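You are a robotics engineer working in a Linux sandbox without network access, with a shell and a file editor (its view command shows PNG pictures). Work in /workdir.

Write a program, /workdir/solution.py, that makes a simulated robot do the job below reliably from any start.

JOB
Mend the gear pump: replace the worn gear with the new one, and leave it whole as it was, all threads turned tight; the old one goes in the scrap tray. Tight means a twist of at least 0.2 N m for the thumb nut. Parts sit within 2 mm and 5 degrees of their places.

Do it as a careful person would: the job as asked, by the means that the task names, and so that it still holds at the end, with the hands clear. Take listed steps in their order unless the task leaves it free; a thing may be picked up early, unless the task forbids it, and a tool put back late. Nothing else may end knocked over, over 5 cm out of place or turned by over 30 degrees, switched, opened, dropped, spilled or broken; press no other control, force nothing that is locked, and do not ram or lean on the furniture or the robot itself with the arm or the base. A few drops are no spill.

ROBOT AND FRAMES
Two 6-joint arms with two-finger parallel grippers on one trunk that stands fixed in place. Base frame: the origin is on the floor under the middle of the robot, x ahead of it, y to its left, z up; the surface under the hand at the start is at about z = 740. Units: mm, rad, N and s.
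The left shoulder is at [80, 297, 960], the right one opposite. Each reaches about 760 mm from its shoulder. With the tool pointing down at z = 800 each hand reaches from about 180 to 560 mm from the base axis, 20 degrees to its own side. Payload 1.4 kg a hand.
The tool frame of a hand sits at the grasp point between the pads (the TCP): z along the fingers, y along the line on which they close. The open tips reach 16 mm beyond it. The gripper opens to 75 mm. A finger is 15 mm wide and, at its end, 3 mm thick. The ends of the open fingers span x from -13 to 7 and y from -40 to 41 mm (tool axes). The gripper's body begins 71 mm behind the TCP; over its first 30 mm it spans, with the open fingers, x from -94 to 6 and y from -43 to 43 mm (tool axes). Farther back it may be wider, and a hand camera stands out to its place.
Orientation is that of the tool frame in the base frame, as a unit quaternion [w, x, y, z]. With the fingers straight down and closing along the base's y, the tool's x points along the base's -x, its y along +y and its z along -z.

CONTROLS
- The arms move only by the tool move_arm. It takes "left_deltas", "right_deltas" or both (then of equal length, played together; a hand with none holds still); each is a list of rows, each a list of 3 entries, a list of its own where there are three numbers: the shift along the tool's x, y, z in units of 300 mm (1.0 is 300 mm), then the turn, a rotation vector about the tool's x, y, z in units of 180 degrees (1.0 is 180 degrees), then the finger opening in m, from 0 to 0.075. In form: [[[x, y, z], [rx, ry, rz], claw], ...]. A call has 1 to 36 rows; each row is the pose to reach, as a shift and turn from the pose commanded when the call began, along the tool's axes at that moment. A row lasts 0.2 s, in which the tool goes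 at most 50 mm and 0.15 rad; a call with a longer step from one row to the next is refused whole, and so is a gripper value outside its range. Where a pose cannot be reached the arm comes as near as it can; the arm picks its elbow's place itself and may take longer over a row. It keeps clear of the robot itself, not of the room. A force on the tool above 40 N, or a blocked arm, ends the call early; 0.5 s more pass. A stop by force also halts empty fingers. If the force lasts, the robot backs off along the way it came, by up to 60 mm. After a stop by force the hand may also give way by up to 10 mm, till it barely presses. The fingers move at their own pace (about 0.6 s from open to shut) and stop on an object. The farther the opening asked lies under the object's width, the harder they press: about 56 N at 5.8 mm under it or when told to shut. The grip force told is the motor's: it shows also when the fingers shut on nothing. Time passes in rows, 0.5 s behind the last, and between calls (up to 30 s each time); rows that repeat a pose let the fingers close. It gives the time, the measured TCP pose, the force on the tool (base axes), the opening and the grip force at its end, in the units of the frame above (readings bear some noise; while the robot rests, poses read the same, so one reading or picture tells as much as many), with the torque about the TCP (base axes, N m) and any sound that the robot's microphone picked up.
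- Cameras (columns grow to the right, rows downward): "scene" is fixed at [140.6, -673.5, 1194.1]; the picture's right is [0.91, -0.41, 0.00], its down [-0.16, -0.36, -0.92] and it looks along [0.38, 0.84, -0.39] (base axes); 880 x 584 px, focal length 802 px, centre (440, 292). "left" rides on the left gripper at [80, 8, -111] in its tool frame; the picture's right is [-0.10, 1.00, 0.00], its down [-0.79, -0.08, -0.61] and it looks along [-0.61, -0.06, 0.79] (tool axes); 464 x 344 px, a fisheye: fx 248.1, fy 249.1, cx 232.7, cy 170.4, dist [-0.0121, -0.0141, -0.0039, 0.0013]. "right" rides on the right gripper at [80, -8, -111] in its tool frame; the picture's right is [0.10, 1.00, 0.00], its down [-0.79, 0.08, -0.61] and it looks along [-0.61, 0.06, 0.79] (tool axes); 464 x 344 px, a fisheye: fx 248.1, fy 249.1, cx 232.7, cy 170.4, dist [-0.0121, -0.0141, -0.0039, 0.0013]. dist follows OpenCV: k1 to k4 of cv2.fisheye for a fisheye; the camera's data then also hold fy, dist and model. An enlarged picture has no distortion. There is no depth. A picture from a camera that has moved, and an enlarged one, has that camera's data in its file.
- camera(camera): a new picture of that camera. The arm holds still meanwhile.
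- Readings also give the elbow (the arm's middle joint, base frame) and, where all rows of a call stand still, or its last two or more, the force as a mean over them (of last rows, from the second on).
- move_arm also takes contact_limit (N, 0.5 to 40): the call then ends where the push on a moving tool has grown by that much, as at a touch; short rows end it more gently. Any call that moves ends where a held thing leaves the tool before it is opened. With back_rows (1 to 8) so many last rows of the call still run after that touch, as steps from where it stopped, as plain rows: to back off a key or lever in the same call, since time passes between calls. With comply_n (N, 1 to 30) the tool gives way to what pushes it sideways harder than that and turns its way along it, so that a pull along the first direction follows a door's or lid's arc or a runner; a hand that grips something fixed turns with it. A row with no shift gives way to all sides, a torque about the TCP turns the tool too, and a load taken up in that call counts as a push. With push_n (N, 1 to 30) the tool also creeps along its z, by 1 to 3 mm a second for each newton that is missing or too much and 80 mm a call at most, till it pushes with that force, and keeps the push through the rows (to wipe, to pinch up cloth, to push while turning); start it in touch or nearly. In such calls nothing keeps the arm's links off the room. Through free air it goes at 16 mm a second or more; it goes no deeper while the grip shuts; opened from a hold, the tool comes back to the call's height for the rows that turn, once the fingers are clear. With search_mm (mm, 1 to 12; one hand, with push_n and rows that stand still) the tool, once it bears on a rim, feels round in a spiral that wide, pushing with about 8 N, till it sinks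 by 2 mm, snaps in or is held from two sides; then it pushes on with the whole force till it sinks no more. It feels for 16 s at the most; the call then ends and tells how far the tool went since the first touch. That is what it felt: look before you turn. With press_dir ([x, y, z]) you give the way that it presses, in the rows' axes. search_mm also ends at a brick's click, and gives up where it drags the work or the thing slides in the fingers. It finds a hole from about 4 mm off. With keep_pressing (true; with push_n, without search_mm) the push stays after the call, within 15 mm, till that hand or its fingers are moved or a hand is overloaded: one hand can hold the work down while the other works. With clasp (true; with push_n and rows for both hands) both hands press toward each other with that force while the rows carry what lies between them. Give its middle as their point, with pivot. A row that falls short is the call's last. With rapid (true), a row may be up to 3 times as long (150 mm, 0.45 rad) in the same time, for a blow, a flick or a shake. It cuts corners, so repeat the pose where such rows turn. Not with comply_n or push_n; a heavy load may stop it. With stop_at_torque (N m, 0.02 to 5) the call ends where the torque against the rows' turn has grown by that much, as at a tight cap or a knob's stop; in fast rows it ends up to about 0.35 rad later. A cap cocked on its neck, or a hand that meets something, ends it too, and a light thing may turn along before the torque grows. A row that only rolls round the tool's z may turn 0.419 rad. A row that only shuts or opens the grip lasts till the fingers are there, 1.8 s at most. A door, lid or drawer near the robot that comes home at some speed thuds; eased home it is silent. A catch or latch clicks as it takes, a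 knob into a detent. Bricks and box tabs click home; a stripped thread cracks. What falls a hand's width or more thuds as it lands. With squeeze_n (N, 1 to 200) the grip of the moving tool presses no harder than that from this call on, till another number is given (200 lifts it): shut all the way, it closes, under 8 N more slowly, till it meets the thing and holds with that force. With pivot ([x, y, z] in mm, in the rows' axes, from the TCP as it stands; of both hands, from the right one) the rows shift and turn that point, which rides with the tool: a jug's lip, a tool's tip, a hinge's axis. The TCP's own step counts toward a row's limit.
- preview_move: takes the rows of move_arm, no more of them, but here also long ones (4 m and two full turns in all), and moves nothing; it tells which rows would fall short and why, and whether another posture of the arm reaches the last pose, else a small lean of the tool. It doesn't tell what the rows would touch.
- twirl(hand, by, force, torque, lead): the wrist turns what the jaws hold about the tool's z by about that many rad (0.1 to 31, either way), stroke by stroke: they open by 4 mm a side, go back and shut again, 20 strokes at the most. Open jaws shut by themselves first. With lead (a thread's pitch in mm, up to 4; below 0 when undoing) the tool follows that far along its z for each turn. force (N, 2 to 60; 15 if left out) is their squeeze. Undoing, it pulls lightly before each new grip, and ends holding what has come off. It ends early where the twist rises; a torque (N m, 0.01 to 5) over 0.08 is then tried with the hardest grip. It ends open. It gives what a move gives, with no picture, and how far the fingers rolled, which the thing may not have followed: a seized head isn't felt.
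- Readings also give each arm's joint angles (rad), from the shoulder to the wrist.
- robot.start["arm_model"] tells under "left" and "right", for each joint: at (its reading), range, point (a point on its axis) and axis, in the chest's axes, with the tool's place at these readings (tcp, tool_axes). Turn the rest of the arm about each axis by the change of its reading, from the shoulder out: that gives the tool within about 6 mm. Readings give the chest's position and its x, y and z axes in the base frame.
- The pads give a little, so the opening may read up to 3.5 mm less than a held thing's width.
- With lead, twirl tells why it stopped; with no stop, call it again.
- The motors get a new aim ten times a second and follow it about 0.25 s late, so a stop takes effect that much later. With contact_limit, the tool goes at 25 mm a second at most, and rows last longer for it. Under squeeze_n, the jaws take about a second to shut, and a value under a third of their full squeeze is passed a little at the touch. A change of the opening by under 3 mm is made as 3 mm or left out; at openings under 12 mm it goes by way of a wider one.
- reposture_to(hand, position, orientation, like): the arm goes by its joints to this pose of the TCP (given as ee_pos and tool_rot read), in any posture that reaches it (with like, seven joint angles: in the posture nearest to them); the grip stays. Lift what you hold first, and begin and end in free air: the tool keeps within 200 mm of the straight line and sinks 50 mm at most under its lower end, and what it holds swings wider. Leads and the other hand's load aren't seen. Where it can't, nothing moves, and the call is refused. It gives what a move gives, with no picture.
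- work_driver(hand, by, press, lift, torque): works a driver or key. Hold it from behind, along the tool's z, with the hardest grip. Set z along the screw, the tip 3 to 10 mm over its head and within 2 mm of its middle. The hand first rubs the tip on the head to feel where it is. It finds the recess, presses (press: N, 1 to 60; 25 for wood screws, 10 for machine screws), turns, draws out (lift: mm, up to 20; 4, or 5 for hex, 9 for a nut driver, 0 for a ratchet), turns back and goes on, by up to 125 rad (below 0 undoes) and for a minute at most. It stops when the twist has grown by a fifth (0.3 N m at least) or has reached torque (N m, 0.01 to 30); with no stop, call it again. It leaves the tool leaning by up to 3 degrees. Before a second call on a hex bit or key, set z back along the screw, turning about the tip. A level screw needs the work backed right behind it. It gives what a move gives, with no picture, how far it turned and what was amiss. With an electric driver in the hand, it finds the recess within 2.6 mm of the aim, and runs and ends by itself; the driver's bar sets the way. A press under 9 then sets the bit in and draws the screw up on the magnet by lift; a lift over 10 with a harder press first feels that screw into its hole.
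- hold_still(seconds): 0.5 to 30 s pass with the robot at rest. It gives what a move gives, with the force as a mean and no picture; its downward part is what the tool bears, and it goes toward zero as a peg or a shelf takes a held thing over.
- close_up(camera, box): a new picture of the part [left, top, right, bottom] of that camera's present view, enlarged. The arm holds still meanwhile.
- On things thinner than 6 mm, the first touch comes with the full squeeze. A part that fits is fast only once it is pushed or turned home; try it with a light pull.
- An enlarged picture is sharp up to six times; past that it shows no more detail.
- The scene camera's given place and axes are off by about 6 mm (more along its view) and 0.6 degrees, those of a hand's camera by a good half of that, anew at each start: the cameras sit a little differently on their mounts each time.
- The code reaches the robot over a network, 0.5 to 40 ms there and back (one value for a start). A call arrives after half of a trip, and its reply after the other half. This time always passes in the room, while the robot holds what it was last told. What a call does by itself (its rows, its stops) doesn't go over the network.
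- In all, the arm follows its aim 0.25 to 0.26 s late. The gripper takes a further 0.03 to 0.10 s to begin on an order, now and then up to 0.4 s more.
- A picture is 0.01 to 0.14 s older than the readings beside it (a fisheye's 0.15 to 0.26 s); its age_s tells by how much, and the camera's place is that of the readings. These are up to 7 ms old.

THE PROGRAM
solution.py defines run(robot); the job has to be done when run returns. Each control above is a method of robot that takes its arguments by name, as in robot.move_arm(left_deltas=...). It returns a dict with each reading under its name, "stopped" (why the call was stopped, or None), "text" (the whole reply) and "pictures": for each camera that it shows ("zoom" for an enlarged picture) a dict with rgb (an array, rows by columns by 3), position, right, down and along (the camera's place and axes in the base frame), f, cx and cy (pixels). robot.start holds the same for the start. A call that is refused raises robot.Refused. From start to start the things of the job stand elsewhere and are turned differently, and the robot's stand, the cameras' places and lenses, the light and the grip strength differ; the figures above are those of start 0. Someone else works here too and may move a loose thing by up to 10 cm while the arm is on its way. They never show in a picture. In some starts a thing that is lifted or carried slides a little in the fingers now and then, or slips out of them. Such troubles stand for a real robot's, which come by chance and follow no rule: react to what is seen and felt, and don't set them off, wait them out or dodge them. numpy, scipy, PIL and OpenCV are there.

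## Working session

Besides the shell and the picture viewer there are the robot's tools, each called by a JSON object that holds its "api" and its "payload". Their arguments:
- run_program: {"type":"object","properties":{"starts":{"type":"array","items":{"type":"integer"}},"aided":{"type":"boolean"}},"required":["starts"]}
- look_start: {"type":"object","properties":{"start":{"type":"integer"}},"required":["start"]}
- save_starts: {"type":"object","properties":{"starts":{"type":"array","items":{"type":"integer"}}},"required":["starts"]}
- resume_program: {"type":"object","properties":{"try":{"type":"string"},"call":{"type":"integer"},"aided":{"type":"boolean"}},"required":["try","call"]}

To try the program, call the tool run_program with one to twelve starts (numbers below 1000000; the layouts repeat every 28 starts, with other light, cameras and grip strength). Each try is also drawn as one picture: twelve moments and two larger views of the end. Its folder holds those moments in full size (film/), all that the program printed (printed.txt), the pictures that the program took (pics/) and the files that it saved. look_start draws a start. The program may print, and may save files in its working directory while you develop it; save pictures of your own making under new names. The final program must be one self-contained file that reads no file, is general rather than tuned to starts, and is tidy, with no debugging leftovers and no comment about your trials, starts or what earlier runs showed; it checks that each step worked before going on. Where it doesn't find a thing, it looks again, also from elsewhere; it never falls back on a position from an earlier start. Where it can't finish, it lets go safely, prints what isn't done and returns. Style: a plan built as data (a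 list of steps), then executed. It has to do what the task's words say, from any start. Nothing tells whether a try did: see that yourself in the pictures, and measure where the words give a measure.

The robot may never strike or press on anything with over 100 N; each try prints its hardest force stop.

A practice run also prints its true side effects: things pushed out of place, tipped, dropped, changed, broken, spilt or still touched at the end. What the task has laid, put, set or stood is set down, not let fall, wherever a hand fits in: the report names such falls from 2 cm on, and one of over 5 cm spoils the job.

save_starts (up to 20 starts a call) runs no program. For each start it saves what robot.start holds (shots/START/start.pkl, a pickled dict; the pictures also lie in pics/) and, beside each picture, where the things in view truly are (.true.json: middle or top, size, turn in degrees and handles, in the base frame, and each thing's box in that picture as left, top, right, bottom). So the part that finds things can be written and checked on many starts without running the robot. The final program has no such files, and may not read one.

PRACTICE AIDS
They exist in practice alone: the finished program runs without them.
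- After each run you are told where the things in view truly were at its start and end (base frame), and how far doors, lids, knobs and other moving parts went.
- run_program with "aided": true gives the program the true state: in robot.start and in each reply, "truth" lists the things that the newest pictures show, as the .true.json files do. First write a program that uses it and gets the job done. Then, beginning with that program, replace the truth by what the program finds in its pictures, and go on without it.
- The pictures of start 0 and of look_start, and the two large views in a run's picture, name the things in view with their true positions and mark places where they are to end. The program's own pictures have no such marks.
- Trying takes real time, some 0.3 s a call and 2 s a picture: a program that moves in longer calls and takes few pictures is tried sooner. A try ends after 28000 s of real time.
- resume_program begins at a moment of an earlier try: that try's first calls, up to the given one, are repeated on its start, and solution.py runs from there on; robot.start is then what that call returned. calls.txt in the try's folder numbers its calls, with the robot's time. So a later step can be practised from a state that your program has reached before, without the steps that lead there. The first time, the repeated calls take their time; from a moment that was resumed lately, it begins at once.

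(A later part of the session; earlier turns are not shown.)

View /tmp/ends62.png

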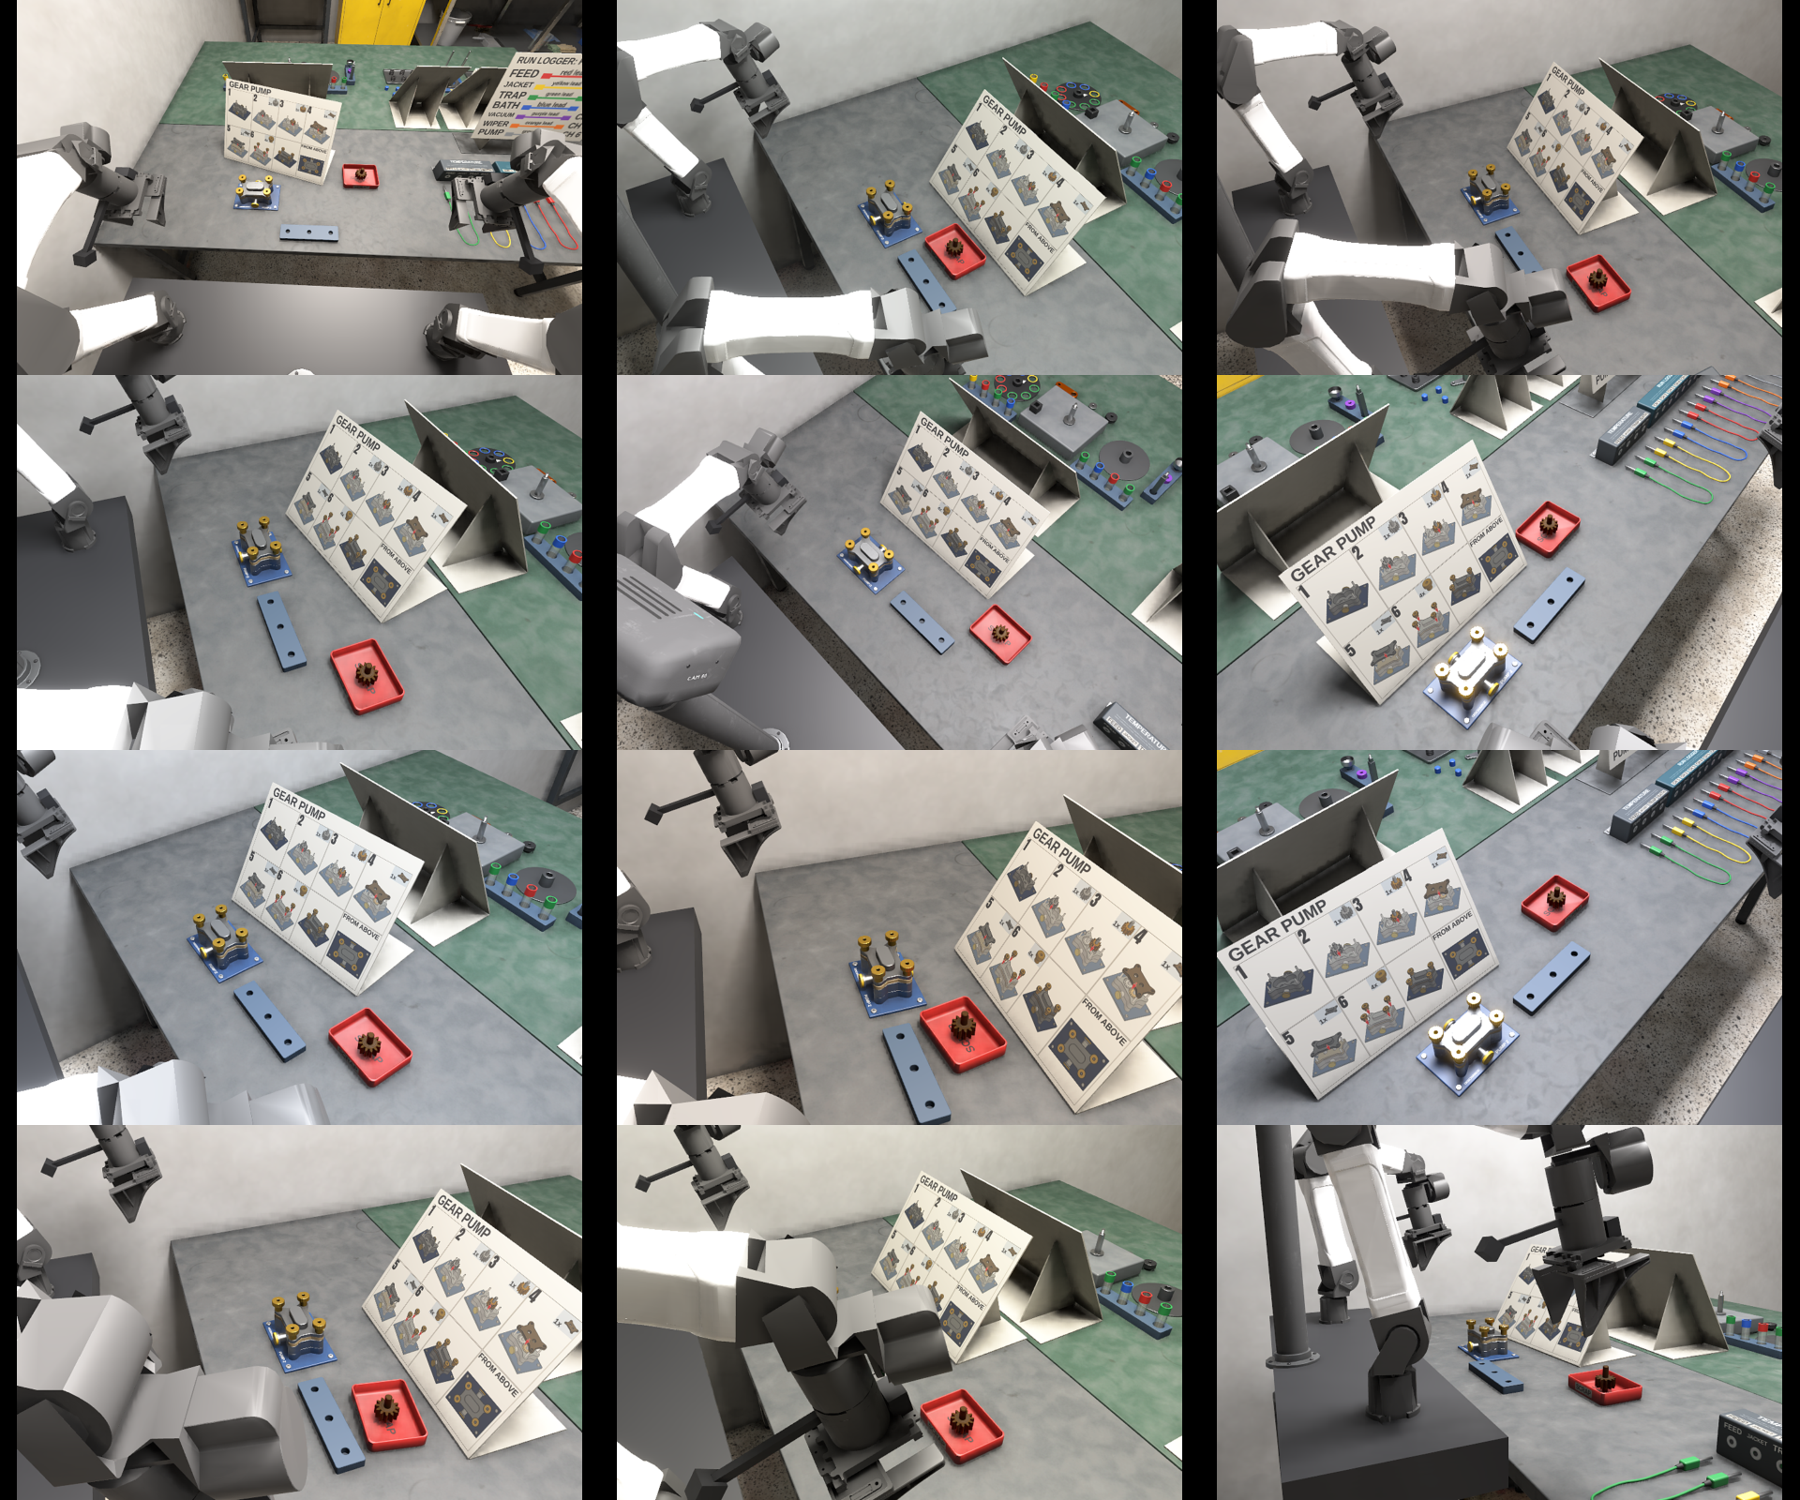

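View /workdir/runs/062_start202/film.png

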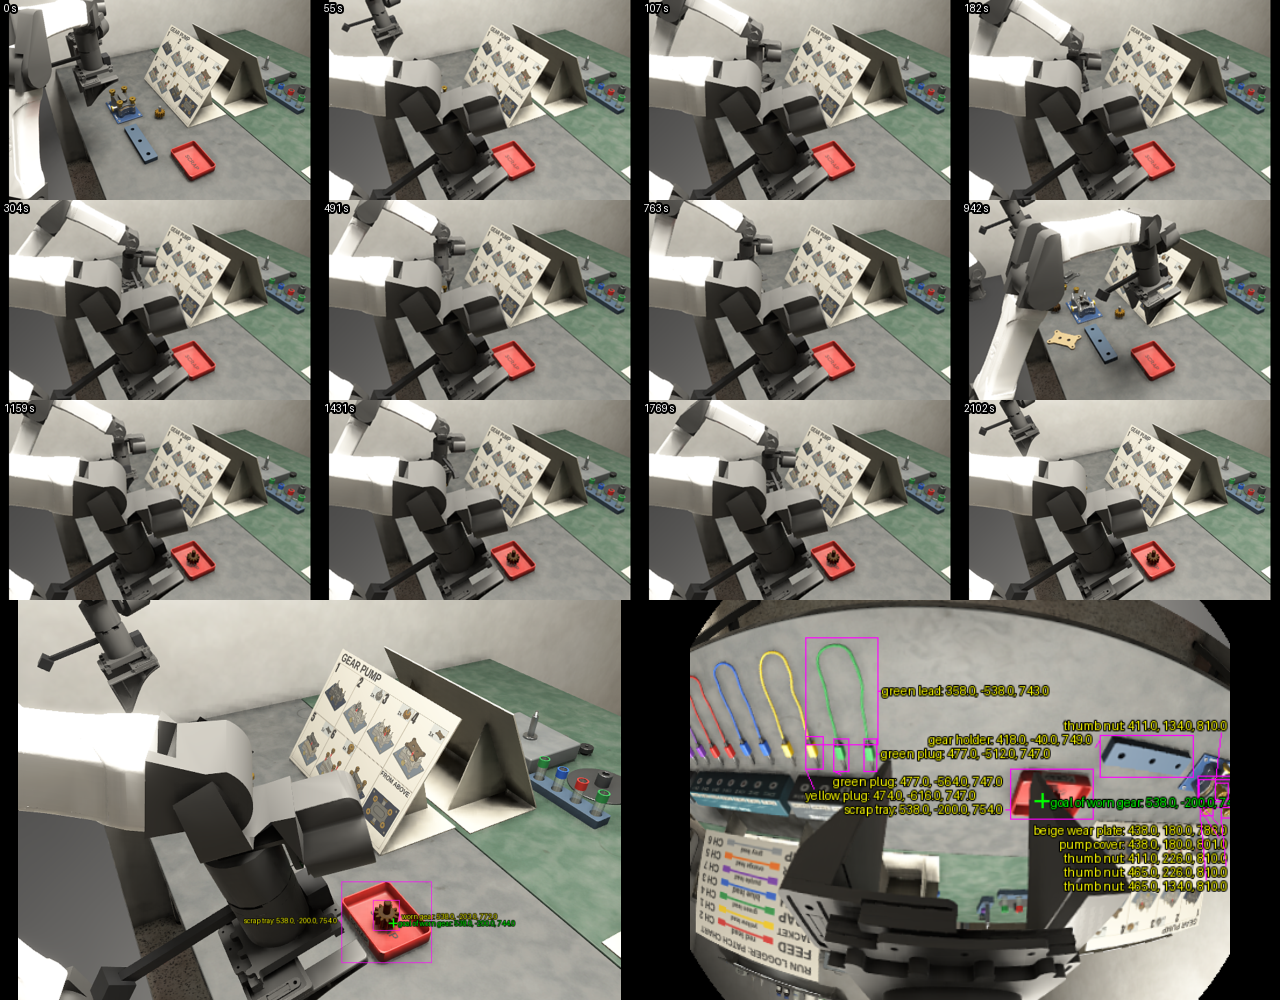

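```bash
cd /workdir; cmp solution.py runs/062_start202/solution.py && cmp solution.py runs/061_start182/solution.py && echo "solution.py is the file that was tried"; rm -rf __pycache__
```

```text
solution.py is the file that was tried
```

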